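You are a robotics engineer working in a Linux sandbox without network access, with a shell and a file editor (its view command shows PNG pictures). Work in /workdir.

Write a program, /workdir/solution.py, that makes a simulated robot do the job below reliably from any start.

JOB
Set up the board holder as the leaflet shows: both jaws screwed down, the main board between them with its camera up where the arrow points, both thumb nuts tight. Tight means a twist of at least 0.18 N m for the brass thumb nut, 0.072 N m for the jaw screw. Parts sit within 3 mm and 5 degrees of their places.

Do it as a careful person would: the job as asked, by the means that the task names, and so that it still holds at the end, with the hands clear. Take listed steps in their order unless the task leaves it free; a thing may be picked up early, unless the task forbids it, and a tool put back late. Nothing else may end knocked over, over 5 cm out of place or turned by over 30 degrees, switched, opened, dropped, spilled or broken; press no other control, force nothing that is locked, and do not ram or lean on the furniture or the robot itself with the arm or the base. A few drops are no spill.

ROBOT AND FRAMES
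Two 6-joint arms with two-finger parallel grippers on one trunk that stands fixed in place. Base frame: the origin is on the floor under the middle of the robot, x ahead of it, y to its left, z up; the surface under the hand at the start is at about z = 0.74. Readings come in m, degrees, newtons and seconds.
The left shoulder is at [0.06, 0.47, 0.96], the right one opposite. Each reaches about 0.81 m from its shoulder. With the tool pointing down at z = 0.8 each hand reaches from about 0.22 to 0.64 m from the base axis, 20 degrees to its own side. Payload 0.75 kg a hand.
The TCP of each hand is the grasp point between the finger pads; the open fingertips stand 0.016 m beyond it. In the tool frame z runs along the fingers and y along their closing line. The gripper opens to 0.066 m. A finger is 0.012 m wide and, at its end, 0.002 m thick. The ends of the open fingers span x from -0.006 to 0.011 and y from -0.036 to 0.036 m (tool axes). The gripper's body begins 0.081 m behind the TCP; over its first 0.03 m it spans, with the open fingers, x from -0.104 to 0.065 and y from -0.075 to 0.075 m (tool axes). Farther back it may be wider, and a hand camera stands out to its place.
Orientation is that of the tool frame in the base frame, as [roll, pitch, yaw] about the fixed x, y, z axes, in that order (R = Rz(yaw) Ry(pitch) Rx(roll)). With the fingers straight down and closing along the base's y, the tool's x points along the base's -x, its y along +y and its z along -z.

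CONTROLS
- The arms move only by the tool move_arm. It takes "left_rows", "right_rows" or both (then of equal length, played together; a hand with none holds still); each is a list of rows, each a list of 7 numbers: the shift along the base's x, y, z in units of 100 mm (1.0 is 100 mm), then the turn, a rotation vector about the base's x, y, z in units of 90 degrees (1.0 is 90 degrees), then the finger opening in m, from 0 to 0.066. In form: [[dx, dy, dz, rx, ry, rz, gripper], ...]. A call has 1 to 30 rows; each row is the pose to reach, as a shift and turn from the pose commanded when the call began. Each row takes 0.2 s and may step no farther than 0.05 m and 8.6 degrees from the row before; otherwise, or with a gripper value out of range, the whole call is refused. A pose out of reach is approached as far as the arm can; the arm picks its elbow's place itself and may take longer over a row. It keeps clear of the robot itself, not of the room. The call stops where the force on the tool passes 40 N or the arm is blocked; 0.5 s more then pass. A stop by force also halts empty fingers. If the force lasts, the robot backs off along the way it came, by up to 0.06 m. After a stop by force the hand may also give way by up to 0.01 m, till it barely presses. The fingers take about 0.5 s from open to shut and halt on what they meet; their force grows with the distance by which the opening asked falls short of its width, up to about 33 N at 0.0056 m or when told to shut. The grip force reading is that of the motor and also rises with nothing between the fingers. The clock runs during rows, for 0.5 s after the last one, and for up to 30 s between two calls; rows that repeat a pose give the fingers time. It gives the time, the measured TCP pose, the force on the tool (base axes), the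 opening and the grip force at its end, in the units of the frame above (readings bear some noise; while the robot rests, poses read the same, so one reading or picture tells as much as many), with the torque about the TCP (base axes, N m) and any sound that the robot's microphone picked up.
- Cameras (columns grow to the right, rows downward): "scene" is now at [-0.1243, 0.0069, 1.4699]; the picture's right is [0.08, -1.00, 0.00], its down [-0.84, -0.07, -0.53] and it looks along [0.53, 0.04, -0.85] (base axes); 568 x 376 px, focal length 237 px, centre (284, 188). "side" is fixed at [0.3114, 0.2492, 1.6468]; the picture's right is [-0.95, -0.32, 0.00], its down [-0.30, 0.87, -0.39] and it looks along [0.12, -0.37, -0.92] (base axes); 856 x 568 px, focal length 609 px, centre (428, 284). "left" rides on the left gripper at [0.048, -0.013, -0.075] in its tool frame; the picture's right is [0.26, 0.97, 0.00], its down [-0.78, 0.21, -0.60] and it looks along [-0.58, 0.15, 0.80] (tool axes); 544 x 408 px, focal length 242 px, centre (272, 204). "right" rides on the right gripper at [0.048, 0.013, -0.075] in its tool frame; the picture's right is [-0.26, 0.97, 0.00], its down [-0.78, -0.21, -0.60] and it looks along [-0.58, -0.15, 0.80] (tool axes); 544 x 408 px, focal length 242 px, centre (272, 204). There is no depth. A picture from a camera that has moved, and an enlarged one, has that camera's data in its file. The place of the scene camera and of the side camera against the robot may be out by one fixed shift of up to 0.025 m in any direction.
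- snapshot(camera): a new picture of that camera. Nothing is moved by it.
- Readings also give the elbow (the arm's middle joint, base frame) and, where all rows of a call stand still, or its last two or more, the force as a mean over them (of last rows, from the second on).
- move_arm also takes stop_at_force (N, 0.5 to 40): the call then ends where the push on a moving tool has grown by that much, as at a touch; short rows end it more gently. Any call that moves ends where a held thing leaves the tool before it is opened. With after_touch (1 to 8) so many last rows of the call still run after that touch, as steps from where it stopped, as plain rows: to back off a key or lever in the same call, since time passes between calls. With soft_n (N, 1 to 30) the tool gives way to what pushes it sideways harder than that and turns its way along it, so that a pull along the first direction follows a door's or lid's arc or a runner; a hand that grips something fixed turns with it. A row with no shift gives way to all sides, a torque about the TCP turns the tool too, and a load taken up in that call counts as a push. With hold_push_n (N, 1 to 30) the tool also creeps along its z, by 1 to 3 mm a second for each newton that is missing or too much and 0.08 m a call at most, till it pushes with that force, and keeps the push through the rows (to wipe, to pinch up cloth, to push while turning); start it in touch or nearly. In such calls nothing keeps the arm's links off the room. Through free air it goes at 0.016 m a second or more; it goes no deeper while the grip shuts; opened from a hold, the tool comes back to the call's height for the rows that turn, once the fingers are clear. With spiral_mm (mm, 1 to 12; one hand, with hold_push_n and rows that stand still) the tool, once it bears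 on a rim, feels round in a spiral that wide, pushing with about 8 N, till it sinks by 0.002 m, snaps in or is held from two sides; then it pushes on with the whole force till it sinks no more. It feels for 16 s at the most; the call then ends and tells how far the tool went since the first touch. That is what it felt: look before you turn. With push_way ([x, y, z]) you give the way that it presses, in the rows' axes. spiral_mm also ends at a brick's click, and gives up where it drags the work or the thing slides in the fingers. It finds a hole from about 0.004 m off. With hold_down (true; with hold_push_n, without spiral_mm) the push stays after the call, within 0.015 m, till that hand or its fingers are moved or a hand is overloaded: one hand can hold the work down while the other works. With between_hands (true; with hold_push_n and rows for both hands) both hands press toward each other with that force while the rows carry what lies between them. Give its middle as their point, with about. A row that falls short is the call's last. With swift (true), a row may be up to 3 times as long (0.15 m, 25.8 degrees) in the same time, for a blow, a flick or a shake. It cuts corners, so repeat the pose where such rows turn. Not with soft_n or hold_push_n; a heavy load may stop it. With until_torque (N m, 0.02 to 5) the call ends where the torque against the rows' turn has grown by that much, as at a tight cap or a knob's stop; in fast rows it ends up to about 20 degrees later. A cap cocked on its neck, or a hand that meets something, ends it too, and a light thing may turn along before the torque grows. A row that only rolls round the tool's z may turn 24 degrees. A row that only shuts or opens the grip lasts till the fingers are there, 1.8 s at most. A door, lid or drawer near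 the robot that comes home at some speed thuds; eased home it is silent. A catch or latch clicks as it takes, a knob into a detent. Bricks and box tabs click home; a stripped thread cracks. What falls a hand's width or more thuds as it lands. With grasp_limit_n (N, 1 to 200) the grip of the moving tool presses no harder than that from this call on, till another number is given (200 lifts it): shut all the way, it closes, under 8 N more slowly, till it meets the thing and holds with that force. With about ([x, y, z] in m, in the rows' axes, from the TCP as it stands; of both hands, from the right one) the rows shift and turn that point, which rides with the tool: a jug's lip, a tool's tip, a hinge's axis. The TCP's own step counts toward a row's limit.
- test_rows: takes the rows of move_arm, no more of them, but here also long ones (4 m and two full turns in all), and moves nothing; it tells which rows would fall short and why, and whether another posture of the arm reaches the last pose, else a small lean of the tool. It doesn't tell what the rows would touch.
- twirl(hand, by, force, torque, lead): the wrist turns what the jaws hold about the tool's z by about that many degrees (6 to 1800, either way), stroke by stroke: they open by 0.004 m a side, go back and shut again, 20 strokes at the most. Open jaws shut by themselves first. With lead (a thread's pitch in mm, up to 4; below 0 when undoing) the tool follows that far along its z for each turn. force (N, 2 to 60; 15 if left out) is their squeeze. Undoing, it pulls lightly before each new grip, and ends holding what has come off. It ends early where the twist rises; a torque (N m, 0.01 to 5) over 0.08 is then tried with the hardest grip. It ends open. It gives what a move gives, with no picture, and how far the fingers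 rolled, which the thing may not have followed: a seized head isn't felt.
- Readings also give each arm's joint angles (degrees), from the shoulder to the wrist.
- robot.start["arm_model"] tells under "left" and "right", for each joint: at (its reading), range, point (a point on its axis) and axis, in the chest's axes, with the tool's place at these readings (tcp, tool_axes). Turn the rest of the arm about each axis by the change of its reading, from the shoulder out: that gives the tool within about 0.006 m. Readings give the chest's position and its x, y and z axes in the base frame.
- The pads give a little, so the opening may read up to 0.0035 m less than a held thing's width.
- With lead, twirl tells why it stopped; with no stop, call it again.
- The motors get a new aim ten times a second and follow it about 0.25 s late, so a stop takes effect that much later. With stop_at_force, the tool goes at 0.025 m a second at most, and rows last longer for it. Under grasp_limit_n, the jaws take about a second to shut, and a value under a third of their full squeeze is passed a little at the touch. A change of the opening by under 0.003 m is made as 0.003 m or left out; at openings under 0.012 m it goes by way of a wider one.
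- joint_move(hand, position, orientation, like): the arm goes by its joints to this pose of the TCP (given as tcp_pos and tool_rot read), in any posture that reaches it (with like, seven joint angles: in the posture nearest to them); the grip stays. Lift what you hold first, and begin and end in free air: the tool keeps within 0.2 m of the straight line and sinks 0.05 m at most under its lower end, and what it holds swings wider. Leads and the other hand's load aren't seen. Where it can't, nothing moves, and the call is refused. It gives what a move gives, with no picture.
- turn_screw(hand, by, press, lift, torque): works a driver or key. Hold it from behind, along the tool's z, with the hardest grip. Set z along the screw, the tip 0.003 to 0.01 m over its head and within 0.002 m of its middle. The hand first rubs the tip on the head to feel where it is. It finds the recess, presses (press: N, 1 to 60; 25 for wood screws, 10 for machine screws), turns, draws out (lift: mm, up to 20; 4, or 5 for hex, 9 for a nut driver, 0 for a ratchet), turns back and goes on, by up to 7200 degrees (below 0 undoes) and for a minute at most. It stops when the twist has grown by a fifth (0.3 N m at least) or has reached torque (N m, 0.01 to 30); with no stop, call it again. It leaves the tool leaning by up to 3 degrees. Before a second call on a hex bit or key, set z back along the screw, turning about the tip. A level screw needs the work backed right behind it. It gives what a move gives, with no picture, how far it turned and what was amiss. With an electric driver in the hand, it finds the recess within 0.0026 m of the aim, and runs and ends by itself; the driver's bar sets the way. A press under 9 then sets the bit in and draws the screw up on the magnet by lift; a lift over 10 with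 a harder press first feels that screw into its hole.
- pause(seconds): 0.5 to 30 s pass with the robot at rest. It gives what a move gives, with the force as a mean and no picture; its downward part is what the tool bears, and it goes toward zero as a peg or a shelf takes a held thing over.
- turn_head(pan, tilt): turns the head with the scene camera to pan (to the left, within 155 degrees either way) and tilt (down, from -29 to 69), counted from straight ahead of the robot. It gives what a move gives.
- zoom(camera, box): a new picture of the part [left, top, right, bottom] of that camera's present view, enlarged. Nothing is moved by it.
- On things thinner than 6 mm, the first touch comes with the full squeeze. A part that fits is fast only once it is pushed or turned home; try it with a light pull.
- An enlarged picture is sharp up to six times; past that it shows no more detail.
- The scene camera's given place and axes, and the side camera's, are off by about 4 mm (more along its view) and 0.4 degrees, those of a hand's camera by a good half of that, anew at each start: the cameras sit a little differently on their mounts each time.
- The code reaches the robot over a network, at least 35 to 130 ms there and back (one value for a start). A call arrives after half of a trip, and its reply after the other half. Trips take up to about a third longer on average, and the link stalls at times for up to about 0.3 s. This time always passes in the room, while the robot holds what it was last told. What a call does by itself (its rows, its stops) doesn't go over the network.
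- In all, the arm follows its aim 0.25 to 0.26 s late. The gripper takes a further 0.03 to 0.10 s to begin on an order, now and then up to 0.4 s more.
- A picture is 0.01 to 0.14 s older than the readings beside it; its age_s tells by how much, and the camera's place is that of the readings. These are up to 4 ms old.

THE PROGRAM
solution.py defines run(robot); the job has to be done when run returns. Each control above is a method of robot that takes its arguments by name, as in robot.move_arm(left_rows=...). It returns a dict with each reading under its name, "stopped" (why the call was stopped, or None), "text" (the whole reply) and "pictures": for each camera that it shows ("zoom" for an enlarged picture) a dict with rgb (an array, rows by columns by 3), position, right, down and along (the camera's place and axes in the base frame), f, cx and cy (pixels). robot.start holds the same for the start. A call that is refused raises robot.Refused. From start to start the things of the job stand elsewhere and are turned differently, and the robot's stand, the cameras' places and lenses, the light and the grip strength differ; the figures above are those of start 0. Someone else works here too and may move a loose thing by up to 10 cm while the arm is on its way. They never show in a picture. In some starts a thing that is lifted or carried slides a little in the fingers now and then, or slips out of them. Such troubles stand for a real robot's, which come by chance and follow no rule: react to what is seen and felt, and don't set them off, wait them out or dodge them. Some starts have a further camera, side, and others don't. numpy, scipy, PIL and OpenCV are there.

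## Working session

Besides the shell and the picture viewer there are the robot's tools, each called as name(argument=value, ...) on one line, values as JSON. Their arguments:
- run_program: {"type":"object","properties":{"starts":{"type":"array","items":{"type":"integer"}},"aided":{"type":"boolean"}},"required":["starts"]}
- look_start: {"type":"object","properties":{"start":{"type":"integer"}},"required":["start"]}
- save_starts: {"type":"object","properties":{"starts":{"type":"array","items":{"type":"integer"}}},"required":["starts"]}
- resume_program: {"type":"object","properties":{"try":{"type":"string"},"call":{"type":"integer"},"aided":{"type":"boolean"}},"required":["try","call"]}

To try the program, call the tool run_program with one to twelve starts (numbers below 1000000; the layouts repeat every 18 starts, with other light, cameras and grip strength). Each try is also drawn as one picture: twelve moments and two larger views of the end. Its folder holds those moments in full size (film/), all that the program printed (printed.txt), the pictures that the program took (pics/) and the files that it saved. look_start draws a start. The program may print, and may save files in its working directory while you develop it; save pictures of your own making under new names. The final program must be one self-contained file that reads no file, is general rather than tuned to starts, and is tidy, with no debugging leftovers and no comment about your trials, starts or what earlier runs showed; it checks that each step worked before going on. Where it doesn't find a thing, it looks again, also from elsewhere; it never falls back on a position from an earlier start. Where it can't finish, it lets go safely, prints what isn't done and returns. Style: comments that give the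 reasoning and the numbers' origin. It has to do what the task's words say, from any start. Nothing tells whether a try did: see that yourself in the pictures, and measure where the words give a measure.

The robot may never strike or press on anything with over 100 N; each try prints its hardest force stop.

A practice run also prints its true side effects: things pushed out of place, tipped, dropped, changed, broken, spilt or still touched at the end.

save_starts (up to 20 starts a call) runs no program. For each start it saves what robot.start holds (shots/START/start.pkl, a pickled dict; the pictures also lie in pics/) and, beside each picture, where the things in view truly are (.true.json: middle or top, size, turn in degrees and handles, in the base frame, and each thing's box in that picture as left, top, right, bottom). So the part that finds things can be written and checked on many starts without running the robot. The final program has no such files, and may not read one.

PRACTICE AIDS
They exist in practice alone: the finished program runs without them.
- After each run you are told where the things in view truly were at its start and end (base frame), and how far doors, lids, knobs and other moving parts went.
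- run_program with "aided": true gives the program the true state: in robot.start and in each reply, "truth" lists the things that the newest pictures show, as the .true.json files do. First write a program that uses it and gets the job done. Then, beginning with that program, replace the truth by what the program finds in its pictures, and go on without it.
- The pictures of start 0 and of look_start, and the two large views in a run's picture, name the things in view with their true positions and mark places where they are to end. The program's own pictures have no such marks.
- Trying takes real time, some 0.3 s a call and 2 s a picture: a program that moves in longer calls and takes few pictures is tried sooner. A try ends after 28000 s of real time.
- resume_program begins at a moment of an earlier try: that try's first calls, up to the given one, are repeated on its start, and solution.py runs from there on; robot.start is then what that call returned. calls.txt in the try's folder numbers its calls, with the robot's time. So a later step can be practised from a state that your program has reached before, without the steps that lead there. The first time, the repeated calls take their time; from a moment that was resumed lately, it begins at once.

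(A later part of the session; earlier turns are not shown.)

```bash
cd /workdir; cat src/d_arm.py src/b_edges.py
```

```text
# ----------------------------------------------------------------------------------------------
# An arm: where its hand truly is, and how to get it somewhere in spite of the joints' friction
# ----------------------------------------------------------------------------------------------

JOINTS = [0, 1, 3, 4, 5, 6]   # of the seven readings, the third belongs to no joint
OPEN = 66.0
WRIST = np.array([0.0, 0.0, -200.0])   # where the wrist's axes meet, in the tool frame
STRAIGHTEST = 12.0                     # degrees of bend that the elbow always keeps


def short(value, enough, scale):
    """A cost that grows with the square of what a value lacks."""
    return (max(0.0, enough - value) / scale) ** 2


def posture(heading, lean):
    """Tool axes for fingers that lean from straight down toward the heading and close across it."""
    return exp(UP * heading) @ exp([0, -lean, 0]) @ np.diag([-1.0, 1.0, -1.0])


def between(A, B, mm=30.0, degrees=7.0):
    """Poses along the straight way from A to B, without A."""
    d = gap(B, A)
    n = int(np.ceil(max(norm(d[:3]) / mm, deg(norm(d[3:])) / degrees, 1e-6)))
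    return [nudge(A, d * (k + 1) / n) for k in range(n)]


class Arm:
    """The readings come from the motors and miss the true hand by some mm and degrees. A Kalman
    filter learns that from each picture of the holder. Its state: six joint offsets, the shoulder's
    mounting, the hand's mounting, and a remainder that holds only near the present posture."""

    PRIOR = np.r_[rad([2.0] * 6), 15, 15, 3, rad([0.7, 0.7, 1.5]), [2.0] * 3, rad([0.4] * 3),
                  0.5, 0.5, 0.8, rad([0.15] * 3)]

    def __init__(self, bench, side):
        self.bench, self.side, self.sign, start = bench, side, 1 if side == "left" else -1, bench.robot.start
        model, chest = start["arm_model"][side], np.array(start["chest position"])
        self.zero = rad(np.array(model["at"])[JOINTS])
        self.limits = rad(np.array(model["range"])[JOINTS])
        self.points = (np.array(model["point"])[JOINTS] + chest) * 1000
        self.axes = unit(np.array(model["axis"])[JOINTS])
        self.end = frame(Rotation.from_matrix(np.array(model["tool_axes"]).T).as_matrix(),
                         (np.array(model["tcp"]) + chest) * 1000)
        self.shoulder = self.points[1]
        self.upper, self.fore = norm(self.points[2] - self.shoulder), norm(carry(self.end, WRIST) - self.points[2])
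        self.crank = np.arccos(unit(self.points[2] - self.shoulder)[2]) - self.zero[1]   # of the upper arm
        self.x, self.P = np.zeros(24), np.diag(self.PRIOR ** 2)
        self.grip, self.opening, self.held, self.q, self.parked, self.calibrated = OPEN, OPEN, None, None, False, False
        self.read(start)
        self.goal, self.lag = self.q, np.zeros(6)   # the angles last asked for; the aim's lead on them
        self.commanded = posture(yaw_of(self.told) + np.pi, 0)   # the hands begin straight down
        self.lens = View(start["pictures"][side])
        self.eye = inv(self.told) @ self.lens.told   # the camera in the tool frame

    def chain(self, q):
        T, axes, points = np.eye(4), [], []
        for axis, point, angle in zip(self.axes, self.points, q - self.zero):
            axes.append(T[:3, :3] @ axis)
            points.append(T[:3, :3] @ point + T[:3, 3])
            R = exp(axis * angle)
            T = T @ frame(R, point - R @ point)
        T = T @ self.end
        return T, np.c_[np.cross(axes, T[:3, 3] - points), axes].T

    def truly(self, q):
        T, J = self.chain(q + self.x[:6])
        return nudge(self.mount @ T @ self.hand, self.x[18:]), J

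    def outline(self, T):
        """The joint angles for T in closed form, elbow up and wrist bent down; None if too far."""
        T = inv(self.mount) @ nudge(T, -self.x[18:]) @ inv(self.hand)
        x, y, z = carry(T, WRIST) - self.shoulder
        cosine = (x * x + y * y + z * z - self.upper ** 2 - self.fore ** 2) / (2 * self.upper * self.fore)
        if abs(cosine) > np.cos(rad(STRAIGHTEST)):
            return None
        waist, bend = np.arctan2(y, x), np.arccos(cosine)
        rise = np.arctan2(np.hypot(x, y), z) - np.arctan2(self.fore * np.sin(bend), self.upper + self.fore * cosine)
        M = (exp(UP * waist) @ exp([0, rise + bend, 0])).T @ T[:3, :3]
        way = self.axes[0, 2]
        return np.array([way * waist, rise - self.crank, bend + self.crank, way * np.arctan2(M[1, 2], M[0, 2]),
                         np.arccos(np.clip(M[2, 2], -1, 1)), way * np.arctan2(M[2, 1], -M[2, 0])]) - self.x[:6]

    def strain(self, q):
        """What a posture costs: nothing well inside the arm's range, endless beyond it."""
        if q is None:
            return np.inf
        spare = deg(np.minimum(q - self.limits[:, 0], self.limits[:, 1] - q))
        bend, forearm, pitch = deg([q[2] + self.x[2] - self.crank, q[3], q[4]])
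        if spare[1] < 0.8 or spare[3:].min() < 6 or pitch < 18 or abs(forearm) > 115:
            return np.inf
        return (short(spare[1], 7, 5) + short(spare[1], 3.8, 0.9) + short(spare[3:].min(), 20, 12)
                + short(bend, 36, 14) + short(pitch, 40, 16) + 0.5 * (forearm / 90) ** 2)

    @staticmethod
    def solve(forward, T, q):
        for _ in range(12):
            F, J = forward(q)
            miss = gap(T, F)
            if norm(miss[:3]) < 0.02 and norm(miss[3:]) < 1e-4:
                break
            step = np.linalg.lstsq(J, miss, rcond=1e-6)[0]
            q = q + step * min(1, 0.2 / np.abs(step).max())
        return q

    def joints(self, T):
        """The joint angles that truly put the hand at T; at the end of the reach it leans a little."""
        tip = carry(T, TIP)
        axis = unit(np.cross(T[:3, 2], tip - self.shoulder))
        for lean in rad(np.arange(0, 8, 0.1)):
            leaning = swung(T, axis * lean, tip)
            q = self.outline(leaning)
            if q is not None and (np.abs(np.clip(q, *self.limits.T) - q) < 0.02).all():
                return self.solve(self.truly, leaning, q)
        raise Trouble("a pose is out of the %s arm's reach" % self.side)

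    def read(self, reply):
        side = self.side
        self.width, self.squeeze = reply[side + "_gripper_width"] * 1000, reply[side + "_grasp_force"]
        self.twist = reply[side + "_wrist_torque"][2]
        told = frame(Rotation.from_euler("xyz", reply[side + "_tool_rot"], degrees=True).as_matrix(),
                     np.array(reply[side + "_tcp_pos"]) * 1000)
        # The pose is read more finely than the angles are, so the angles are taken from it.
        q = self.solve(self.chain, told, rad(np.array(reply[side + "_joint angles"])[JOINTS]))
        if self.q is not None:
            keep = np.exp(-deg(norm(q - self.q)) / 40)
            self.x[18:] *= keep
            self.P[18:] *= keep
            self.P[:, 18:] *= keep
            self.P[18:, 18:] += np.diag(self.PRIOR[18:] ** 2) * (1 - keep ** 2)
        self.told, self.q = told, q
        self.update()

    def update(self):
        self.mount = nudge(shift(*self.shoulder), self.x[6:12]) @ shift(*-self.shoulder)
        self.hand = nudge(np.eye(4), self.x[12:18])
        self.pose = self.truly(self.q)[0]
        if self.held:
            self.held.pose = self.pose @ self.hold

    def sensitivity(self, point):
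        """How the state moves and turns the hand, told about a point."""
        T, J = self.truly(self.q)
        H = np.hstack([J, about(self.shoulder, T[:3, 3]), np.kron(np.eye(2), T[:3, :3]), np.eye(6)])
        return about(T[:3, 3], point) @ H

    def learn(self, seen, place):
        """Takes in the fit of a thing whose place is known."""
        x0 = self.x.copy()
        for _ in range(2):
            camera = self.pose @ self.eye
            turn = np.kron(np.eye(2), camera[:3, :3])
            noise = turn @ np.linalg.inv(seen.info + spread(30, 0.5)) @ turn.T
            H = self.sensitivity(place[:3, 3])
            gain = self.P @ H.T @ np.linalg.inv(H @ self.P @ H.T + noise)
            self.x = x0 + gain @ (gap(place, camera @ seen.pose) + H @ (self.x - x0))
            self.update()
        self.P = self.P - gain @ H @ self.P

    def play(self, q):
        """Friction holds a joint still while its aim moves within this half width, as measured by
        small steps to and fro. The shoulder's grows with the load, that is with the reach."""
        reach = norm((carry(self.chain(q)[0], WRIST) - self.shoulder)[:2])
        return rad([0.17, 0.00195 * reach, 0.4, 0.05, 0.15, 0.13])

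    def send(self, aims, grips, **options):
        """Sends the motors' aims as rows, filled in so that none steps too far. Rows count from
        the commanded pose, which the hand sags from; that sag is kept, turning with the waist."""
        aim, steps = self.goal + self.lag, []
        start = last = frame(self.commanded, self.chain(aim)[0][:3, 3])
        sag, waist = log(self.commanded @ self.chain(aim)[0][:3, :3].T), aim[0]

        def command(q):
            return nudge(self.chain(q)[0], np.r_[0, 0, 0, exp(self.axes[0] * (q[0] - waist)) @ sag])

        for to, grip in zip(aims, np.broadcast_to(self.grip if grips is None else grips, len(aims))):
            d = gap(command(to), last)
            n = int(max(norm(d[:3]) / 45, deg(norm(d[3:])) / 8)) + 1
            steps += [(command(aim + (to - aim) * (k + 1) / n), grip) for k in range(n)]
            aim, last = to, steps[-1][0]
        for k in range(0, len(steps), 30):
            rows = [[*(gap(T, start) / np.repeat([100, np.pi / 2], 3)), grip / 1000] for T, grip in steps[k:k + 30]]
            start, self.grip = steps[k:k + 30][-1]
            reply = self.bench.call("move_arm", **{self.side + "_rows": np.array(rows).tolist()}, **options)
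            self.commanded = (self.told if reply["stopped"] else start)[:3, :3]
            if reply["stopped"]:
                break
        return reply

    def drive(self, angles, grips=None, pressing=False, **options):
        """One call through these joint angles. A joint that turns back has its aim taken across its
        play. In free air the move starts from where the arm is; when pressing, from where it was
        last sent, since what it falls short by is then the push."""
        if not pressing:
            self.goal = self.q
        q, lag, aims = self.goal, self.lag, []
        for to in angles:
            moves = ((to - q) * lag > 0) | (np.abs(to - q) > rad([0.03, 0.08, 0.1, 0.1, 0.1, 0.1]))
            lag = np.where(moves, np.sign(to - q) * self.play(to), lag)
            if not aims and abs(lag[1] - self.lag[1]) > rad(0.3):   # the shoulder would set off late
                aims.append(q + np.r_[self.lag[0], lag[1], self.lag[2:]])
            q = np.where(moves, to, q)
            aims.append(q + lag)
        reply = self.send(aims, grips, **options)
        self.goal, self.lag = (self.q, 0 * lag) if reply["stopped"] else (q, lag)
        return reply

    def pinch(self, grip, **options):
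        """Only the fingers move; such a row lasts till they are there."""
        return self.send([self.goal + self.lag], grip, **options)

    def ease(self):
        """Takes the push away, so that the hand doesn't spring when it lets go."""
        self.send([self.q], None)
        self.goal, self.lag = self.q, 0 * self.lag

    def follow(self, poses, grips=None, pressing=False, **options):
        return self.drive([self.joints(T) for T in poses], grips, pressing, **options)

    def go(self, *stations, grip=None, pressing=False, **options):
        poses = [self.truly(self.goal)[0] if pressing else self.pose]
        for T in stations:
            poses += between(poses[-1], T)
        return self.follow(poses[1:], grip, pressing, **options)

    def levers(self, point):
        """How each joint moves a point of the tool; and how far it goes aside with each mm that the
        shoulder alone lifts it."""
        T, J = self.truly(self.q)
        J = (about(T[:3, 3], carry(T, point)) @ J)[:3]
        return J, J[:2, 1] / J[2, 1]

    def step(self, point, up, aside=(0, 0)):
        """Shifts the aim of a point of the tool, whether or not it has followed so far: up by the
        shoulder alone, aside by the wrist alone. In a straight step the wrist would swing out
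        wherever the shoulder sticks or something is in the way."""
        J, slant = self.levers(point)
        W = J[:2, 3:5] - np.outer(slant, J[2, 3:5])
        wrist = np.linalg.solve(W.T @ W + 900 * np.eye(2), W.T @ aside)
        return self.drive([self.goal + np.r_[0, up / J[2, 1], 0, wrist, 0]], pressing=True)


# ----------------------------------------------------------------------------------------------
# Pictures, and fitting the edges of a known shape to them
# ----------------------------------------------------------------------------------------------

ANY, DARK, LIGHT, BLUE, GREEN, WARM, BARE = range(7)   # what an edge has on its inner side


def tints(rgb):
    """How strongly each kind shows; ratios, so that shade and brightness hardly count."""
    r, g, b = rgb[..., 0], rgb[..., 1], rgb[..., 2]
    total = r + g + b + 20
    light, blue, green = 0.5 * np.log(total), (b - r) / total, (2 * g - r - b) / total
    return np.stack([0 * total, -light, light, blue, green, -blue, -green], -1)


class View:
    """A picture with its camera. Points are given in the camera's axes (right, down, along)."""

    def __init__(self, picture):
        self.rgb = cv2.GaussianBlur(picture["rgb"].astype(np.float32), (0, 0), 0.7)
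        self.f, self.c = picture["f"], np.array([picture["cx"], picture["cy"]], float)
        axes = np.array([picture[k] for k in ("right", "down", "along")]).T
        self.told = frame(Rotation.from_matrix(axes).as_matrix(), np.array(picture["position"]) * 1000)
        self.size = np.array(self.rgb.shape[1::-1])
        self.blockers = []   # (solid, its pose in the camera, margin): what is known to be in the way
        self.arm = None

    @property
    def camera(self):
        return self.arm.pose @ self.arm.eye if self.arm else self.told

    def pixel(self, P):
        return self.c + self.f * P[..., :2] / np.maximum(P[..., 2:], 1.0)

    def ray(self, uv):
        xy = (np.asarray(uv, float) - self.c) / self.f
        return np.concatenate([xy, np.ones_like(xy[..., :1])], -1)

    def colour(self, uv):
        uv = (uv - 0.5).astype(np.float32)
        return cv2.remap(self.rgb, uv[..., 0], uv[..., 1], cv2.INTER_LINEAR, borderMode=cv2.BORDER_REPLICATE)

    def shows(self, P, others=()):
        uv = self.pixel(P)
        ok = (P[:, 2] > 10) & (uv > 4).all(1) & (uv < self.size - 4).all(1)
        for solid, pose, margin in [*self.blockers, *others]:
            back = inv(pose)
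            ok[ok] = ~solid.hides(back[:3, 3], carry(back, P[ok]), margin)
        return ok


class Shape:
    """Edge samples of a part. Each has a place, a tangent, a way out of the part and a kind, and
    counts where its first face looks toward the eye and (for an outline) its second looks away."""

    def __init__(self, name="", spacing=2.0, rough=0.25):
        self.name, self.spacing, self.rough = name, spacing, rough   # between samples; how far edges may stray
        self.rows, self.posts, self.solids, self.table = [], [], [], None

    def add(self, P, tangent, out, kind, front=UP, back=(0, 0, 0)):
        parts = [np.broadcast_to(np.asarray(v, float), P.shape) for v in (P, tangent, out, front, back)]
        self.rows.append(np.c_[np.hstack(parts), np.full(len(P), kind)])
        self.table = None

    def line(self, a, b, out, kind, front=UP, back=(0, 0, 0), n=None):
        a, b = np.asarray(a, float), np.asarray(b, float)
        n = n or max(2, round(norm(b - a) / self.spacing))
        self.add(a + np.outer((np.arange(n) + 1) / (n + 1), b - a), unit(b - a), out, kind, front, back)

    def patch(self, xy, z, kind):
        """A flat mark, its corners given anticlockwise."""
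        P = np.c_[np.asarray(xy, float), np.full(len(xy), float(z))]
        for a, b in zip(P, np.roll(P, -1, 0)):
            self.line(a, b, np.cross(unit(b - a), UP), kind)

    def circle(self, x, y, z, r, kind, n=16, front=UP):
        out = ring(0, 0, 0, 1, n)
        self.add(out * r + (x, y, z), np.cross(UP, out), out, kind, front)

    def rim(self, z, r, face, kind, crease=None, n=24):
        """Where a round part's side meets its top (face 1) or its underside (face -1)."""
        out, end = ring(0, 0, 0, 1, n), UP * face
        P, along = out * r + UP * z, np.cross(UP, out)
        self.add(P, along, out + end, kind, end, out)
        self.add(P, along, out + end, kind, out, end)
        if crease is not None:
            self.add(P, along, out, crease, unit(out - 0.15 * end))

    def box(self, xs, ys, zs, kind, crease=ANY, inset=0.0, foot=True):
        """An upright box: its outline, and with crease the top's edges over the sides in view."""
        self.solids.append(Solid(corners(xs, ys, zs)))
        xy = np.array([[xs[0], ys[0], 0], [xs[1], ys[0], 0], [xs[1], ys[1], 0], [xs[0], ys[1], 0]], float)
        low, high = UP * zs[0], UP * zs[1]
        for a, b in zip(xy, np.roll(xy, -1, 0)):
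            along = unit(b - a)
            out, p, q = np.cross(along, UP), a + along * inset, b - along * inset
            self.line(p + high, q + high, out, kind, UP, out)
            if foot:
                self.line(p + low, q + low, out - UP, kind, out)
            if crease is not None:
                self.line(p + high, q + high, out, crease, unit(out - 0.15 * UP))
            if zs[1] - zs[0] > 8 and not inset:
                self.line(b + low, b + high, out + along, kind, out, along)
                self.line(b + low, b + high, out + along, kind, along, out)

    def post(self, x, y, r, z0, z1, kind, n=5, solid=True):
        """An upright cylinder, whose flanks depend on where it is seen from."""
        self.posts.append((x, y, r, np.linspace(z0, z1, n + 2)[1:-1], kind))
        if solid:
            self.solids.append(Solid(np.r_[ring(x, y, z0, r), ring(x, y, z1, r)]))

    def samples(self, eye):
        if self.table is None:
            self.table = np.vstack(self.rows) if self.rows else np.zeros((0, 16))
        S = self.table
        look = unit(eye - S[:, :3])
        S = S[((S[:, 9:12] * look).sum(1) > 0.02) & ((S[:, 12:15] * look).sum(1) <= 0)]
        rows = [S[:, [0, 1, 2, 3, 4, 5, 6, 7, 8, 15]]]
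        for x, y, r, zs, kind in self.posts:
            to = (eye - (x, y, 0)) * (1, 1, 0)
            c = r / max(norm(to), 1e-6)
            for side in (-1, 1) if c < 0.5 else ():
                out = unit(to) * c + side * np.cross(UP, unit(to)) * np.sqrt(1 - c * c)
                rows.append([[x + r * out[0], y + r * out[1], z, *UP, *out, kind] for z in zs])
        S = np.vstack(rows)
        for solid in self.solids:
            S = S[~solid.hides(eye, S[:, :3], -0.35)]
        return S


def find_edges(view, shape, pose, reach, others=()):
    """For each sample in view, the three best edges within reach pixels across it."""
    S = shape.samples(inv(pose)[:3, 3])
    S = S[view.shows(carry(pose, S[:, :3]), others)]
    if len(S) < 6:
        return None
    uv = view.pixel(carry(pose, S[:, :3]))
    along = unit(view.pixel(carry(pose, S[:, :3] + 0.1 * S[:, 3:6])) - uv)
    across = np.c_[along[:, 1], -along[:, 0]]
    outward = view.pixel(carry(pose, S[:, :3] + 0.1 * S[:, 6:9])) - uv
    across *= np.where((across * outward).sum(1) < 0, -1, 1)[:, None]
    s = np.arange(-reach - 3, reach + 3.01, 0.5)
    line = uv[:, None] + s[:, None] * across[:, None]
    colours = sum(view.colour(line + k * along[:, None]) for k in (-1, 0, 1)) / 3
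    step = norm(colours[:, 8:-4] - colours[:, 4:-8], axis=2)
    kind = S[:, 9].astype(int)
    tint = tints(colours)[np.arange(len(S)), :, kind]
    fall = tint[:, 1:-11] - tint[:, 11:-1]
    fitting = np.where(kind[:, None] == ANY, 1.0, np.clip(fall / 0.12, 0, 1))
    left, mid, right = step[:, :-2], step[:, 1:-1], step[:, 2:]
    score = np.where((mid > left) & (mid >= right) & (mid > 7), np.sqrt(mid) * fitting[:, 1:-1], 0)
    place = s[7:-7] + 0.25 * (left - right) / np.minimum(left - 2 * mid + right, -1e-6)
    best = np.argsort(-score, 1)[:, :3]
    score, place = np.take_along_axis(score, best, 1), np.take_along_axis(place, best, 1)
    place[(score < 0.45 * score[:, :1]) | (score < 1.5)] = 1e3
    return S, across, (across * uv).sum(1)[:, None] + place


def misfit(view, pose, found):
    """How far each sample lies from its nearest edge, and how a nudge of the pose changes that."""
    S, across, edges = found
    P = carry(pose, S[:, :3])
    off = edges - (across * view.pixel(P)).sum(1)[:, None]
    off = off[np.arange(len(S)), np.abs(off).argmin(1)]
    G = view.f / P[:, 2:] * np.c_[across, -(across * P[:, :2]).sum(1) / P[:, 2]]
    return off, np.c_[G, np.cross(P - pose[:3, 3], G)]


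class Fit:
    """A part's pose in a camera, the information of that pose, and the share of edges that agree."""

    def __init__(self, pose, info=np.zeros((6, 6)), share=0.0, count=0):
        self.pose, self.info, self.share, self.count = pose, info, share, count

    def worth(self):
        return self.share * self.count


def fit(view, shape, pose, reaches=(10, 5, 3, 2), prior=None, others=()):
    """Pulls the shape onto the picture's edges. The prior is a pose and its information."""
    mean, firm = prior or (pose, spread(30, 0.5))
    grain = max(1.0, shape.rough * view.f / norm(pose[:3, 3]))   # in pixels
    for reach in np.maximum(reaches, 2 * grain).round():
        found = find_edges(view, shape, pose, reach, others)
        if found is None:
            return Fit(pose)
        for width in np.maximum(1.5 * grain, reach * np.array([1.3, 1.0, 0.8, 0.6])):
            off, J = misfit(view, pose, found)
            # Neighbouring samples err together, so each counts for less than its own scatter says.
            weight = np.clip(1 - (off / width) ** 2, 0, 1) ** 2 / max(0.8 * grain, width / 6) ** 2
            info = J.T @ (J * weight[:, None])
            pose = nudge(pose, np.linalg.solve(info + firm, J.T @ (weight * off) + firm @ gap(mean, pose)))
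    agree = np.abs(misfit(view, pose, found)[0]) < grain
    return Fit(pose, info, agree.mean(), int(agree.sum()))


def spread(mm, turn, R=np.eye(3)):
    """The information of a pose that is uncertain by so much along and about the axes of R."""
    B = np.kron(np.eye(2), R)
    return B @ np.diag(1 / np.r_[np.broadcast_to(mm, 3), np.broadcast_to(turn, 3)] ** 2) @ B.T


def seek(view, shape, pose, span, prior=None, others=(), tries=3):
    """Fits a shape that may lie up to span pixels from where it is expected."""
    small = cv2.GaussianBlur(tints(view.rgb).astype(np.float32), (0, 0), 2.5)
    gy, gx = np.gradient(small, axis=(0, 1))
    steps = np.arange(-span, span + 1, 3.0)
    moves = np.stack(np.meshgrid(steps, steps), -1).reshape(-1, 2)
    guesses = []
    for roll in rad([-4, 0, 4]):
        turned = nudge(pose, np.r_[0, 0, 0, unit(pose[:3, 3]) * roll])
        found = find_edges(view, shape, turned, 2, others)
        if found is None:
            continue
        S, across = found[0][::2], found[1][::2]
        uv = view.pixel(carry(turned, S[:, :3]))
        at = np.clip((uv + moves[:, None]).astype(int), 0, view.size - 1)
        kind = S[:, 9].astype(int)
        pick = (at[..., 1], at[..., 0], np.where(kind == ANY, LIGHT, kind))
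        fall = -(gx[pick] * across[:, 0] + gy[pick] * across[:, 1])
        score = np.clip(np.where(kind == ANY, 0.5 * np.abs(fall), fall), -0.005, 0.025).sum(1)
        for _ in range(tries):
            k, middle = score.argmax(), uv.mean(0)
            swing = np.cross(unit(view.ray(middle)), unit(view.ray(middle + moves[k])))
            guesses.append((score[k], frame(exp(swing)) @ turned))
            score[norm(moves - moves[k], axis=1) < 9] = -1e9
    guesses.sort(key=lambda g: -g[0])
    fits = [fit(view, shape, g, (12, 8, 5, 3, 2), prior, others) for _, g in guesses[:tries + 2]]
    return max(fits, key=lambda f: f.count, default=Fit(pose))
```

```bash
cd /workdir; cat src/a_geom.py; cat dev.py; cat build.py; cat tools/sum.sh
```

```text
import functools

import cv2
import numpy as np
from scipy.spatial import ConvexHull
from scipy.spatial.transform import Rotation

# ----------------------------------------------------------------------------------------------
# Geometry. Lengths are in mm throughout, angles in radians unless a name says degrees.
# ----------------------------------------------------------------------------------------------

UP = np.array([0.0, 0.0, 1.0])
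rad, deg, norm = np.radians, np.degrees, np.linalg.norm


class Trouble(Exception):
    """A step went wrong."""


def unit(v):
    return np.asarray(v, float) / (norm(v, axis=-1, keepdims=True) + 1e-12)


def exp(w):
    return cv2.Rodrigues(np.asarray(w, float))[0]


def log(R):
    return Rotation.from_matrix(R).as_rotvec()


def frame(R=np.eye(3), p=(0, 0, 0)):
    T = np.eye(4)
    T[:3, :3], T[:3, 3] = R, p
    return T


def shift(x=0.0, y=0.0, z=0.0):
    return frame(p=(x, y, z))


def flat(x, y, z, yaw):
    return frame(exp(UP * yaw), (x, y, z))


def lifted(T, mm):
    return shift(z=mm) @ T


def inv(T):
    return frame(T[:3, :3].T, -T[:3, :3].T @ T[:3, 3])


def carry(T, P):
    return np.asarray(P, float) @ T[:3, :3].T + T[:3, 3]


def yaw_of(T):
    return np.arctan2(T[1, 0], T[0, 0])


def tilt_of(T):
    return np.arccos(np.clip(T[2, 2], -1, 1))


def wrap(a, period=2 * np.pi):
    return (a + period / 2) % period - period / 2


def nudge(T, d):
    """T shifted by d[:3] and turned about its own origin by d[3:], both in the outer axes."""
    return frame(exp(d[3:]) @ T[:3, :3], T[:3, 3] + d[:3])


def swung(T, turn, point):
    """T turned by a rotation vector about a point, both in the outer axes."""
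    return frame(exp(turn), point) @ shift(*-np.asarray(point)) @ T


def gap(A, B):
    """The nudge that takes B to A."""
    return np.r_[A[:3, 3] - B[:3, 3], log(A[:3, :3] @ B[:3, :3].T)]


def about(a, b):
    """Turns a small nudge told about the point a into the same one told about b."""
    M = np.eye(6)
    M[:3, 3:] = np.cross(np.eye(3), b - a).T
    return M


def ring(x, y, z, r, n=12):
    a = np.arange(n) * 2 * np.pi / n
    return np.c_[x + r * np.cos(a), y + r * np.sin(a), np.full(n, float(z))]


def corners(xs, ys, zs):
    return np.array([[x, y, z] for x in xs for y in ys for z in zs], float)


class Solid:
    """A convex body, for telling what it hides and how near something comes to it."""

    def __init__(self, points):
        self.points = np.asarray(points, float)
        self.planes = np.unique(ConvexHull(self.points).equations.round(5), axis=0)
        self.middle = self.points.mean(0)
        self.radius = norm(self.points - self.middle, axis=1).max()

    def cloud(self):
        """Points along its edges, 5 mm apart at most."""
        pairs = {tuple(sorted(face[[i, i - 1]])) for face in ConvexHull(self.points).simplices for i in range(3)}
        return np.vstack([np.linspace(*self.points[[a, b]], int(norm(self.points[a] - self.points[b]) / 5) + 2)
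                          for a, b in pairs])

    def hides(self, eye, P, grow):
        a = self.planes[:, :3] @ eye + self.planes[:, 3] - grow
        b = P @ self.planes[:, :3].T + self.planes[:, 3] - grow
        t = a / np.where(np.abs(a - b) < 1e-9, 1e-9, a - b)
        enter = np.where((a > 0) & (b <= 0), t, 0).max(1)
        leave = np.where((a <= 0) & (b > 0), t, 1).min(1)
        return (enter < leave) & ~((a > 0) & (b > 0)).any(1)

    def distance(self, P):
        return (P @ self.planes[:, :3].T + self.planes[:, 3]).max(-1)


def lowest(solids, T):
    return min(carry(T, solid.points)[:, 2].min() for solid in solids)


def clearance(solids, A, others, B, enough=15.0):
    """The least distance between two sets of solids at the poses A and B, up to enough."""
    M, least = inv(B) @ A, enough
    for a in solids:
        middle = carry(M, a.middle)
        for b in others:
            if norm(middle - b.middle) - b.radius - a.radius < least and b.distance(middle) - a.radius < least:
                least = min(least, b.distance(carry(M, a.cloud)).min(), a.distance(carry(inv(M), b.cloud)).min())
    return least
"""loads the source parts for offline work"""
import glob,pickle,sys,os,time,json
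for _f in sorted(glob.glob('/workdir/src/[a-y]_*.py')): exec(compile(open(_f).read(),_f,'exec'))
from PIL import Image
np.set_printoptions(precision=2,suppress=True,linewidth=200)
def draw(view,items,sc=1,crop=None,text=''):
    im=cv2.resize(np.clip(view.rgb,0,255).astype(np.uint8),None,fx=sc,fy=sc,interpolation=cv2.INTER_CUBIC)
    for it in items:
        shape,pose=it[:2];others=it[2] if len(it)>2 else ()
        gr=max(1,shape.rough*view.f/norm(pose[:3,3]));fd=find_edges(view,shape,pose,round(2*gr),others)
        if fd is None: continue
        off=misfit(view,pose,fd)[0]
        for u,o in zip(view.pixel(carry(pose,fd[0][:,:3])),off):
            cv2.circle(im,tuple(((u*sc-.5)*16).astype(int)),14,(0,255,0) if abs(o)<gr else (255,0,0),-1,cv2.LINE_AA,4)
    if crop is not None: im=im[int(crop[1]*sc):int(crop[3]*sc),int(crop[0]*sc):int(crop[2]*sc)].copy()
    cv2.putText(im,text,(4,14),0,.5,(255,0,255),1)
    return im
def sheet(ims,cols,out='/tmp/a.png'):
    h=max(i.shape[0] for i in ims);w=max(i.shape[1] for i in ims)
    M=np.zeros((h*((len(ims)+cols-1)//cols),w*cols,3),np.uint8)
    for k,i in enumerate(ims): M[k//cols*h:k//cols*h+i.shape[0],k%cols*w:k%cols*w+i.shape[1]]=i
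    Image.fromarray(M).save(out)
def loadpic(path):
    p=json.load(open(path[:-4]+'.json'));p={k:np.array(v) if isinstance(v,list) else v for k,v in p.items()}
    p['rgb']=np.array(Image.open(path).convert('RGB'));return p
def rectify(view,pose,xs,ys,z,res):
    X,Y=np.meshgrid(np.arange(xs[0],xs[1],1/res),np.arange(ys[1],ys[0],-1/res))
    return np.clip(view.colour(view.pixel(carry(pose,np.stack([X,Y,X*0+z],-1)))),0,255).astype(np.uint8)
LAY={0:(486,-28),1:(387,-78),2:(387,-78),9:(387,-78),3:(536,25),5:(536,25),17:(536,25),4:(537,-127),6:(436,22),7:(536,-78),14:(536,-78),8:(437,-78),10:(437,-28),11:(586,-78),15:(586,-78),12:(486,-77),13:(536,-28),16:(486,73)}
def P6(T): return np.r_[T[:3,3],deg(yaw_of(T)),deg(tilt_of(T))].round(1)
def G6(A,B): return (gap(A,B)*[1,1,1,57.3,57.3,57.3]).round(2)
def tip_at(p,heading,lean):
    R=posture(heading,lean);return frame(R,np.asarray(p)-R@TIP)
def txt(r): return [l for l in r['text'].split('\n') if not l.startswith(('left','right','clock','chest','head'))]
def HL(T):
    y=T[:3,1];h=np.arctan2(-y[0],y[1]);return '(h%d l%d)'%(deg(h),deg(np.arctan2(T[:3,2]@[np.cos(h),np.sin(h),0],-T[2,2])))
def dump(path,obj,robot):
    names={id(v):k for k,v in globals().items() if isinstance(v,(Shape,type)) and getattr(v,'__module__','')==Shape.__module__}
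    names[id(robot)]='robot'
    class P(pickle.Pickler):
        def persistent_id(s,o): return ('view',0,o.f,o.c,o.told,o.size) if isinstance(o,View) else names.get(id(o))
    with open(path,'wb') as f: P(f).dump(obj)
def undump(path,robot=None):
    class U(pickle.Unpickler):
        def persistent_load(s,n):
            if isinstance(n,tuple):
                v=View.__new__(View);v.f,v.c,v.told,v.size=n[2:];v.arm=None;v.blockers=[];v.rgb=None;return v
            return robot if n=='robot' else globals()[n]
    return U(open(path,'rb')).load()
"""concatenates src into one file without the logging calls"""
import glob,re,sys
s=''.join(open(f).read().strip('\n')+'\n\n\n' for f in sorted(glob.glob('/workdir/src/[a-y]_*.py'))).rstrip('\n')+'\n'
s=s.replace('''
    def note(self, *words, **more):
        pass
''','')
s=''.join(l for l in s.splitlines(True) if not re.match(r'\s*(self\.|hands\.|self\.hands\.)note\(',l) and not l.rstrip().endswith('#dbg'))
assert 'note(' not in s
compile(s,'solution','exec');open(sys.argv[1] if len(sys.argv)>1 else '/workdir/final.py','w').write(s);print(len(s.splitlines()),'lines')
#!/bin/bash
# compact view of a run's log
for R in "$@"; do echo "## $R"; python3 - $R/log.txt <<'P'
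import sys,re
out=[];n=c=0;cr=[];sl=0
for l in open(sys.argv[1]):
    w=l.split()
    if not l.startswith('c') or len(w)<2: out.append(l.strip()[:150]+'\n');continue
    k=w[1]
    if k=='==':
        if n: out.append('run%d care%d %s '%(n,c,' '.join(cr)));n=c=0;cr=[]
        if w[2]=='mount': out.append('\n%s %s: '%(w[0],' '.join(w[3:])))
        elif w[2]=='pick': out.append('pick %s %s%s '%(w[3][0],w[-3],w[-2]))
        elif w[2]=='put': out.append('put%s '%('' if float(w[-2].strip(']'))>745 else '-mat'));sl=0
        elif w[2]=='scan': out.append('scan ')
    elif k=='plan': out.append('p%.0f '%float(w[2]))
    elif k=='sweep': out.append('sweep %s%s '%(w[3][0],re.sub(r'\.0','',' '.join(w[4:]))))
    elif k=='stop': sl+=1
    elif k=='caught?': out.append('c')
    elif k=='down': out.append('d%s '%w[-2].strip(']'))
    elif k=='stroke':
        n+=w[2]=='False';c+=w[2]=='True'
        if 'torque' in l and w[2]=='False': cr.append('T%d'%float(w[3]))
        elif float(w[3])==0: cr.append('x')
    elif k=='twist': cr.append('t'+w[2].replace('0.','.'))
    elif k=='cross': cr.append(w[2].replace('0.','.'))
    elif k=='reg' and w[3]=='False': out.append('REGFAIL%s '%w[-1])
    elif k in('!!','STOP'): out.append('<<%s>> '%l.strip()[:110])
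    elif k in('held','gauge','spot') and float(w[2])<.72: out.append('%s%s%s '%(k,w[2],w[-1]))
if n: out.insert(-1,'run%d care%d %s '%(n,c,' '.join(cr)))
print(''.join(out).strip())
P
done
```

```bash
cd /workdir; ls runs | tail -8; R=runs/068_start86; tools/sum.sh $R; grep -n "survey\|!!\|==" $R/log.txt | tail -50; cat $R/printed.txt | tail -20
```

```text
067_start38
067_start42
067_start65
067_start68
068_start39
068_start44
068_start83
068_start86
## runs/068_start86
c19 jaw -1 t=14/18: p9 p3 pick l (h111l-35) put ccd-27.6 
c107 jaw 1 t=114/86: p-0 p-0 pick r (h-108l0) put cd-27.9 
c177 screw 1 t=197/139: p5 pick l (h74l27) put cd-7.5 p1 pick r (h60l28) <<c267 STOP stopped in row 7 (right hand): the held thing left the tool; the commanded pose is now the measured >> <<c267 !! pick it slipped out of the fingers>> p9 spot0.64#28 pick l (h10l0) put-mat p3 pick r (h149l34) put ccd-6.9 sweep r[10 170 -10] <<c466 STOP stopped in row 1 (right hand): the force on the tool passed its limit at 40 N (the readings are from>> run16 care7 x .81 .91 .97 .95 .97 .94 .97 
c670 screw -1 t=843/602: <<c748 !! mount the screw can't be done>> end t=884/656
3:c19 survey jaw(565,-290,746) jaw(560,156,747) nut(583,-373,747) nut(486,-215,747) ard(404,-151,746) ock(487,137,748) rew(487,155,754) rew(472,43,744)
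4:c19 == mount jaw -1 t=14/18
5:c30 survey jaw(565,-290,746) jaw(560,156,747) nut(583,-373,747) nut(486,-215,747) ard(404,-151,746) ock(487,137,748) rew(487,155,754) rew(472,43,744)
7:c30 == calibrate left t=19/32
13:c39 == pick left jaw (h111 l-35) t=52/47
27:c55 == put left [554.0 -8.4 753.8] t=66/54
71:c105 == sits left jaw [554.0 -8.4 753.8] t=114/85
74:c107 == mount jaw 1 t=114/86
75:c121 survey jaw(565,-290,746) nut(583,-373,747) nut(486,-215,747) ard(404,-151,746) ock(487,137,748) rew(487,155,754) rew(473,43,744)
77:c121 == calibrate right t=126/97
83:c129 == pick right jaw (h-108 l0) t=148/108
93:c141 == put right [554.6 -146.4 753.8] t=159/114
122:c175 == sits right jaw [554.6 -146.4 753.8] t=197/138
125:c177 == mount screw 1 t=197/139
126:c190 survey nut(583,-373,747) nut(486,-215,747) ard(404,-151,746) ock(488,137,748) rew(487,155,754) rew(472,43,744)
129:c192 == pick left screw (h74 l27) t=224/160
139:c204 == put left [553.9 10.6 753.0] t=234/165
171:c235 == sits left screw [553.9 10.6 753.0] t=263/190
174:c248 survey rew(554,11,762) nut(583,-373,747) nut(486,-215,747) ard(404,-151,746) ock(487,137,748) rew(473,43,744)
179:c252 == pick right screw (h60 l28) t=278/202
193:c267 !! pick it slipped out of the fingers
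194:c281 survey nut(583,-373,747) nut(486,-215,747) ard(404,-151,746) ock(487,137,748) rew(472,43,744)
197:c283 == pick left screw (h10 l0) t=315/226
213:c301 == put left [330.5 -34.5 742.5] t=331/236
221:c330 survey nut(583,-373,747) nut(486,-215,747) ard(404,-151,746) ock(487,137,748) rew(338,-41,744)
224:c333 == pick right screw (h149 l34) t=377/266
236:c347 == put right [554.7 -165.4 753.0] t=390/273
281:c390 == sits right screw [554.7 -165.4 753.0] t=431/309
284:c394 == tighten screw t=434/311
472:c670 == mount screw -1 t=843/602
473:c684 survey nut(583,-373,747) nut(486,-215,747) ard(404,-151,746) ock(487,137,748)
474:c696 survey nut(584,-378,747) nut(487,-219,747) ard(404,-155,746) ock(488,133,748)
475:c708 survey nut(580,-368,747) nut(484,-211,747) ard(402,-147,746) ock(486,141,748) rew(644,-283,744)
476:c716 survey rew(644,-283,744) nut(583,-373,747) nut(486,-215,747) ard(404,-151,746) ock(487,137,748)
477:c724 survey rew(644,-283,744) nut(583,-373,747) nut(486,-215,747) ard(404,-151,746) ock(487,137,748)
478:c732 survey rew(644,-283,744) nut(583,-373,747) nut(486,-215,747) ard(404,-151,746) ock(487,137,748)
479:c740 survey rew(644,-283,744) nut(583,-373,747) nut(486,-215,747) ard(404,-151,746) ock(487,137,748)
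480:c748 survey rew(644,-283,744) nut(583,-373,747) nut(486,-215,747) ard(404,-151,746) ock(487,137,748)
481:c748 !! mount the screw can't be done
The screw: it slipped out of the fingers.
The screw: no hand can take it there.
The screw: no hand can take it there.
The screw: no hand can take it there.
The screw: no hand can take it there.
The screw: no hand can take it there.
The screw: no hand can take it there.
Giving up, as the screw can't be done. Not done: screw, board, thumb nut, thumb nut.
```

```bash
cd /workdir; R=runs/068_start86; ls $R/pics | awk -F_ '$1>=670 && $1<=720' | grep png | tr '\n' ' '; sed -n 672,690p $R/calls.txt | cut -c1-150
```

```text
672_zoom.png 686_zoom.png 699_zoom.png 715_zoom.png 717_right.png 718_zoom.png 672 849.4 s move_arm
673 850.5 s turn_head
674 850.7 s snapshot
675 850.8 s zoom
676 851.1 s zoom
677 851.2 s zoom
678 851.4 s zoom
679 851.8 s zoom
680 852.1 s zoom
681 852.7 s zoom
682 853.0 s zoom
683 853.4 s zoom
684 853.7 s zoom
685 855.1 s turn_head
686 855.2 s snapshot
687 855.4 s zoom
688 855.6 s zoom
689 855.8 s zoom
690 856.0 s zoom
```

```bash
cd /workdir; tools/sum.sh runs/068_start83 runs/068_start44 runs/068_start39 | cut -c1-420
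```

```text
## runs/068_start83
c23 jaw -1 t=14/21: p28 p28 pick l (h176l-15) <<c57 STOP stopped in row 7 (left hand): the held thing left the tool; the commanded pose is now the measured on>> <<c57 !! pick it slipped out of the fingers>> p31 pick l (h-3l27) put-mat p27 p12 pick r (h89l41) put cd-26.1 
c195 jaw 1 t=213/158: p0 pick r (h-96l-15) put cd-28.3 
c258 screw 1 t=280/203: p9 pick l (h45l34) put ccd-7.3 p4 pick r (h-164l-42) put cd-7.2 sweep r[20 100 -10] run20 care7 .93 .95 .98 .95 .86 .89 .95 
c703 screw -1 t=815/593: p10 pick l (h35l15) spot0.63#57 put-mat p3 pick l (h65l34) put cd-7.4 sweep l[41 350 290] <<c1156 STOP stopped in row 1 (left hand): the held thing left the tool; the commanded pose is now the measured >> run34 care11 -.04 -.60 -.58 .96 .99 .99 .98 .99 .95 .98 .96 
c1276 board 0 t=1469/1081: p2 pick r (h161l-32) put cd-3.4 
c1334 thumb nut -1 t=1522/1130: p2 pick r (h-15l-35) put cd-8.4 sweep r[35 70 10] run36 care6 x x x x t.13 t.13 t.15 t.49 t.43 t.42 
c2004 thumb nut 1 t=2233/1628: p0 pick r (h46l-15) put cccd-9.3 sweep r[20 90 -30] run15 care5 t.13 t.12 t.40 t.41 t.39 end t=2726/2022
## runs/068_start44
c20 jaw -1 t=13/19: p0 p0 pick l (h3l9) put cd-27.8 
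c84 jaw 1 t=76/65: p-0 p-0 pick r (h-120l0) put cd-27.8 
c156 screw 1 t=156/116: p1 pick r (h60l28) put ccd-8.4 sweep r[10 190 10] run12 care7 .79 .95 .96 .96 .99 .98 .92 
c497 screw -1 t=607/435: p0 pick l (h165l9) held0.60#43 held0.63#44 put-mat p3 pick l (h-150l34) put ccd-7.8 sweep l[10 20 -140] gauge0.41#73 run13 care9 .27 .02 .92 .92 .98 .98 .95 .97 .93 
c898 board 0 t=1108/789: p0 pick r (h120l0) put cd-3.9 
c957 thumb nut -1 t=1157/825: p0 pick r (h-105l10) put cd-9.8 sweep r[10 130 -30] run13 care5 x t.11 t.12 t.42 t.40 t.39 
c1246 thumb nut 1 t=1555/1131: p0 pick r (h14l0) put cd-9.5 sweep r[0 190 10] run10 care5 t.11 t.23 t.45 t.40 t.40 end t=1910/1428
## runs/068_start39
c18 jaw -1 t=14/17: p1 p2 pick l (h-173l-28) put cd-27.9 
c91 jaw 1 t=97/72: p0 p0 pick r (h97l19) put cd-27.9 
c165 screw 1 t=173/121: p5 pick l (h30l-43) put cd-7.2 sweep r[20 90 -10] run22 care7 .85 .97 .96 .91 .93 .98 .94 
c478 screw -1 t=613/456: p0 pick l (h-45l9) held0.70#42 put cd-7.3 sweep l[20 10 -110] run18 care7 .94 .97 .98 .96 .95 .96 .97 
c904 board 0 t=1133/799: p5 pick r (h3l34) put cd-2.7 
c963 thumb nut -1 t=1184/838: p0 pick l (h93l-15) put cd-8.7 sweep l[20 20 -100] run16 care7 x x t.10 t.13 t.10 t.30 t.36 t.39 t.36 
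c1400 thumb nut 1 t=1708/1242: p0 pick r (h-164l20) put cd-6.2 sweep r[28 90 -10] run20 care7 x x t.09 t.17 t.10 t.10 t.32 t.33 t.35 end t=2332/1701
```

```bash
cd /workdir; R=runs/068_start83; awk '{n=substr($1,2)+0} n>=1395 && n<=1640' $R/log.txt | grep -v "reg\|gauge" | awk '/stroke/{print} /step/{printf "%s:%s ", ($3=="True"?"w":""), $NF} ' | cut -c1-260 | head -40
```

```text
:-8.28 :-8.30 :-8.37 :6.71 :6.44 :6.04 :1.27 :1.17 c1417 stroke False 59.47 [-1.2 -0.5 -1.2] 26.20 0.10 False
:10.64 :11.00 :10.11 :10.22 :10.24 :8.16 :4.72 :4.72 :2.93 :1.33 c1432 stroke False 60.00 [0.2 -0.1 -1.4] 26.20 0.10 False
:11.86 :10.95 :10.14 :10.21 :7.13 :2.73 :2.62 :2.52 c1445 stroke False 59.59 [-1.0 0.4 -0.4] 26.20 0.11 False
:11.92 :11.75 :11.95 :10.35 :9.00 :7.21 :7.20 :6.49 :5.72 :4.21 :4.01 :3.93 :3.23 c1464 stroke False 0.00 [-0.0 -1.3 8.7] 0.00 -0.02 False
:12.76 :10.51 :10.20 :7.32 :8.35 :8.49 :5.68 :5.36 :4.27 :3.89 :1.48 c1482 stroke False 59.28 [-0.5 -0.1 -1.2] 26.20 0.12 False
:14.12 :14.28 :11.04 :11.04 :10.84 :10.05 :6.75 :5.91 :5.16 :4.37 :4.27 :1.29 c1499 stroke False 59.71 [-0.20 -0.51 -0.81] 26.20 0.08 False
:13.61 :13.90 :10.80 :10.40 :6.32 :6.41 :6.31 :6.20 :2.66 :2.36 c1515 stroke False -0.00 [1.0 -0.7 6.7] 0.00 0.03 False
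c1522 stroke False 59.40 [-2.8 2.2 0.6] 26.20 0.07 False
:11.80 :11.03 :11.53 :8.64 :8.66 :8.55 :5.24 :5.04 :2.02 c1536 stroke False 59.53 [-1.2 0.5 -0.4] 26.20 0.04 False
:12.95 :13.43 :13.32 :12.02 :9.49 :9.39 :4.90 :4.12 c1549 stroke False 59.98 [-0.7 1.3 -0.2] 26.20 0.07 False
:9.76 :7.81 :7.60 :6.11 :4.41 :4.62 :3.34 :1.75 :1.91 :1.11 c1565 stroke False 0.00 [2.4 -1.7 6.4] 0.00 0.08 False
c1574 stroke False 60.98 [-3.8 0.5 1.3] 26.20 0.10 False
:9.19 :10.08 :8.90 :8.70 :8.59 :1.70 :1.89 c1586 stroke False 59.37 [-0.8 1.0 0.1] 26.20 0.08 False
:6.86 :7.71 :7.60 :7.18 :4.59 :1.96 :1.96 :1.34 c1599 stroke False 59.76 [-0.8 1.3 -1.2] 26.20 0.13 False
:7.01 :7.22 :4.73 :1.53 :1.64 :1.62 c1610 stroke False 59.88 [0.1 1.2 0.9] 26.20 0.15 False
:7.78 :8.52 :6.94 :7.15 :6.25 :5.55 :2.53 c1622 stroke False 59.50 [0.1 -1.3 0.9] 26.20 0.11 False
:8.68 :8.30 :8.47 :8.59 c1631 stroke False 59.43 [-1.5 0.2 -1.5] 26.20 0.16 False
:7.98 :8.77 :8.56 :3.39 
```

```bash
cd /workdir; for R in runs/068_start39 runs/068_start44; do awk '{n=substr($1,2)+0} n>=963' $R/log.txt | grep -v "reg\|gauge" | awk '/stroke/{print} /step/{printf "%s:%s ", ($3=="True"?"w":""), $NF} ' | grep -B1 "False 0.00\|False -0.00" | cut -c1-260 | head -20; done; awk '{n=substr($1,2)+0} n>=455 && n<=475' runs/068_start86/log.txt | cut -c1-200; awk '{n=substr($1,2)+0} n>=1145 && n<=1165' runs/068_start83/log.txt | cut -c1-200
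```

```text
:10.58 :10.49 :10.34 :8.16 :8.06 :7.16 :6.87 :4.76 c1172 stroke False 120.25 [-1.7 1.9 -0.6] 26.60 0.08 False
:12.31 :10.90 :10.72 :8.74 :6.72 :6.17 :6.07 :5.49 :3.90 :3.68 :1.90 :1.41 c1190 stroke False 0.00 [-0.9 -1.8 10.6] 0.00 0.07 False
:11.52 :11.60 :11.12 :8.40 :6.44 :6.04 :4.92 :4.88 :2.68 :2.48 :1.57 :1.28 c1210 stroke False 0.00 [1.9 -2.2 8.9] 0.00 -0.01 False
--
:9.89 :10.83 :9.21 :8.60 :8.10 :7.09 :6.57 :5.89 :5.58 c1520 stroke False 100.56 [-1.0 1.1 -0.0] 26.60 0.06 False
:11.82 :11.79 :11.39 :11.67 :8.01 :8.11 :8.01 :5.29 :3.92 :3.82 :3.72 :2.90 c1538 stroke False 0.00 [0.1 -0.4 6.2] 0.00 0.06 False
--
:9.39 :8.11 :7.82 :7.84 :7.74 :6.92 :3.04 :2.94 :1.34 c1621 stroke False 99.50 [-0.3 -1.0 0.0] 26.60 0.07 False
:9.69 :8.63 :8.82 :8.62 :7.00 :4.43 :3.34 :3.24 :1.93 :1.33 c1637 stroke False 0.00 [0.9 -1.9 8.1] 0.00 -0.10 False
:8.29 :8.20 :8.31 :5.69 :5.89 :4.30 :2.08 :1.22 c1050 stroke False 159.35 [0.07 -0.01 0.44] 26.30 0.06 False
:9.05 :8.24 :8.05 :7.85 :3.94 :3.84 :3.14 :2.24 :1.73 c1067 stroke False 0.00 [0.3 -3.9 9.0] 0.00 0.01 False
c455   step False [0.37 0.73] 2.58
c457 stroke False 179.84 [-0.42 -0.72 0.29] 7.80 0.04 False
c461   step False [-2.4 0.1] 9.54
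c462   step False [-0.61 -0.23] 7.68
c463   step False [0.86 0.72] 5.76
c464   step False [-0.49 -0.37] 4.64
c465   step False [-0.33 -0.41] 3.04
c466 STOP stopped in row 1 (right hand): the force on the tool passed its limit at 40 N (the readings are from after the stop); the commanded pose is now the measured one
c466 stroke False -0.00 [0.29 0.41 0.57] 12.00 0.08 False
c470 reg r True [-0.12 -0.24 -0.09 0.02 -0.05 -0.08] (h170 l9)
c471 gauge 0.96 [0.07 -0.17 0.04 0.23 -0.13 -0.00] #44
c472   step False [-2.0 1.2] 12.45
c473   step False [-1.8 -1.0] 5.45
c474   step True [-2.1 -0.9] 4.66
c475   step False [0.1 -0.9] 3.46
c1145   step False [0.49 -0.90] 2.83
c1146   step False [0.05 0.51] 1.18
c1147   step False [0.37 0.71] 1.08
c1149 stroke True 40.07 [0.19 0.17 0.56] 7.30 0.12 False
c1153 gauge 0.84 [-0.02 -0.00 0.07 0.15 0.22 -0.00] #78
c1153 cross -0.58
c1155 stroke True 39.90 [-2.5 0.0 0.5] 7.00 0.14 False
c1156 STOP stopped in row 1 (left hand): the held thing left the tool; the commanded pose is now the measured one
c1159 gauge 0.89 [0.06 0.08 -0.19 0.07 0.23 -0.00] #79
c1159 cross 0.96
c1160   step True [-1.8 -0.4] 0.73
c1161   step True [-0.9 -0.5] 1.00
c1162   step True [-0.2 -1.7] 1.44
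c1163   step True [0.2 -1.4] 0.96
c1164   step False [-0.69 -0.01] 1.03
c1165   step False [-0.79 0.09] 1.03
```

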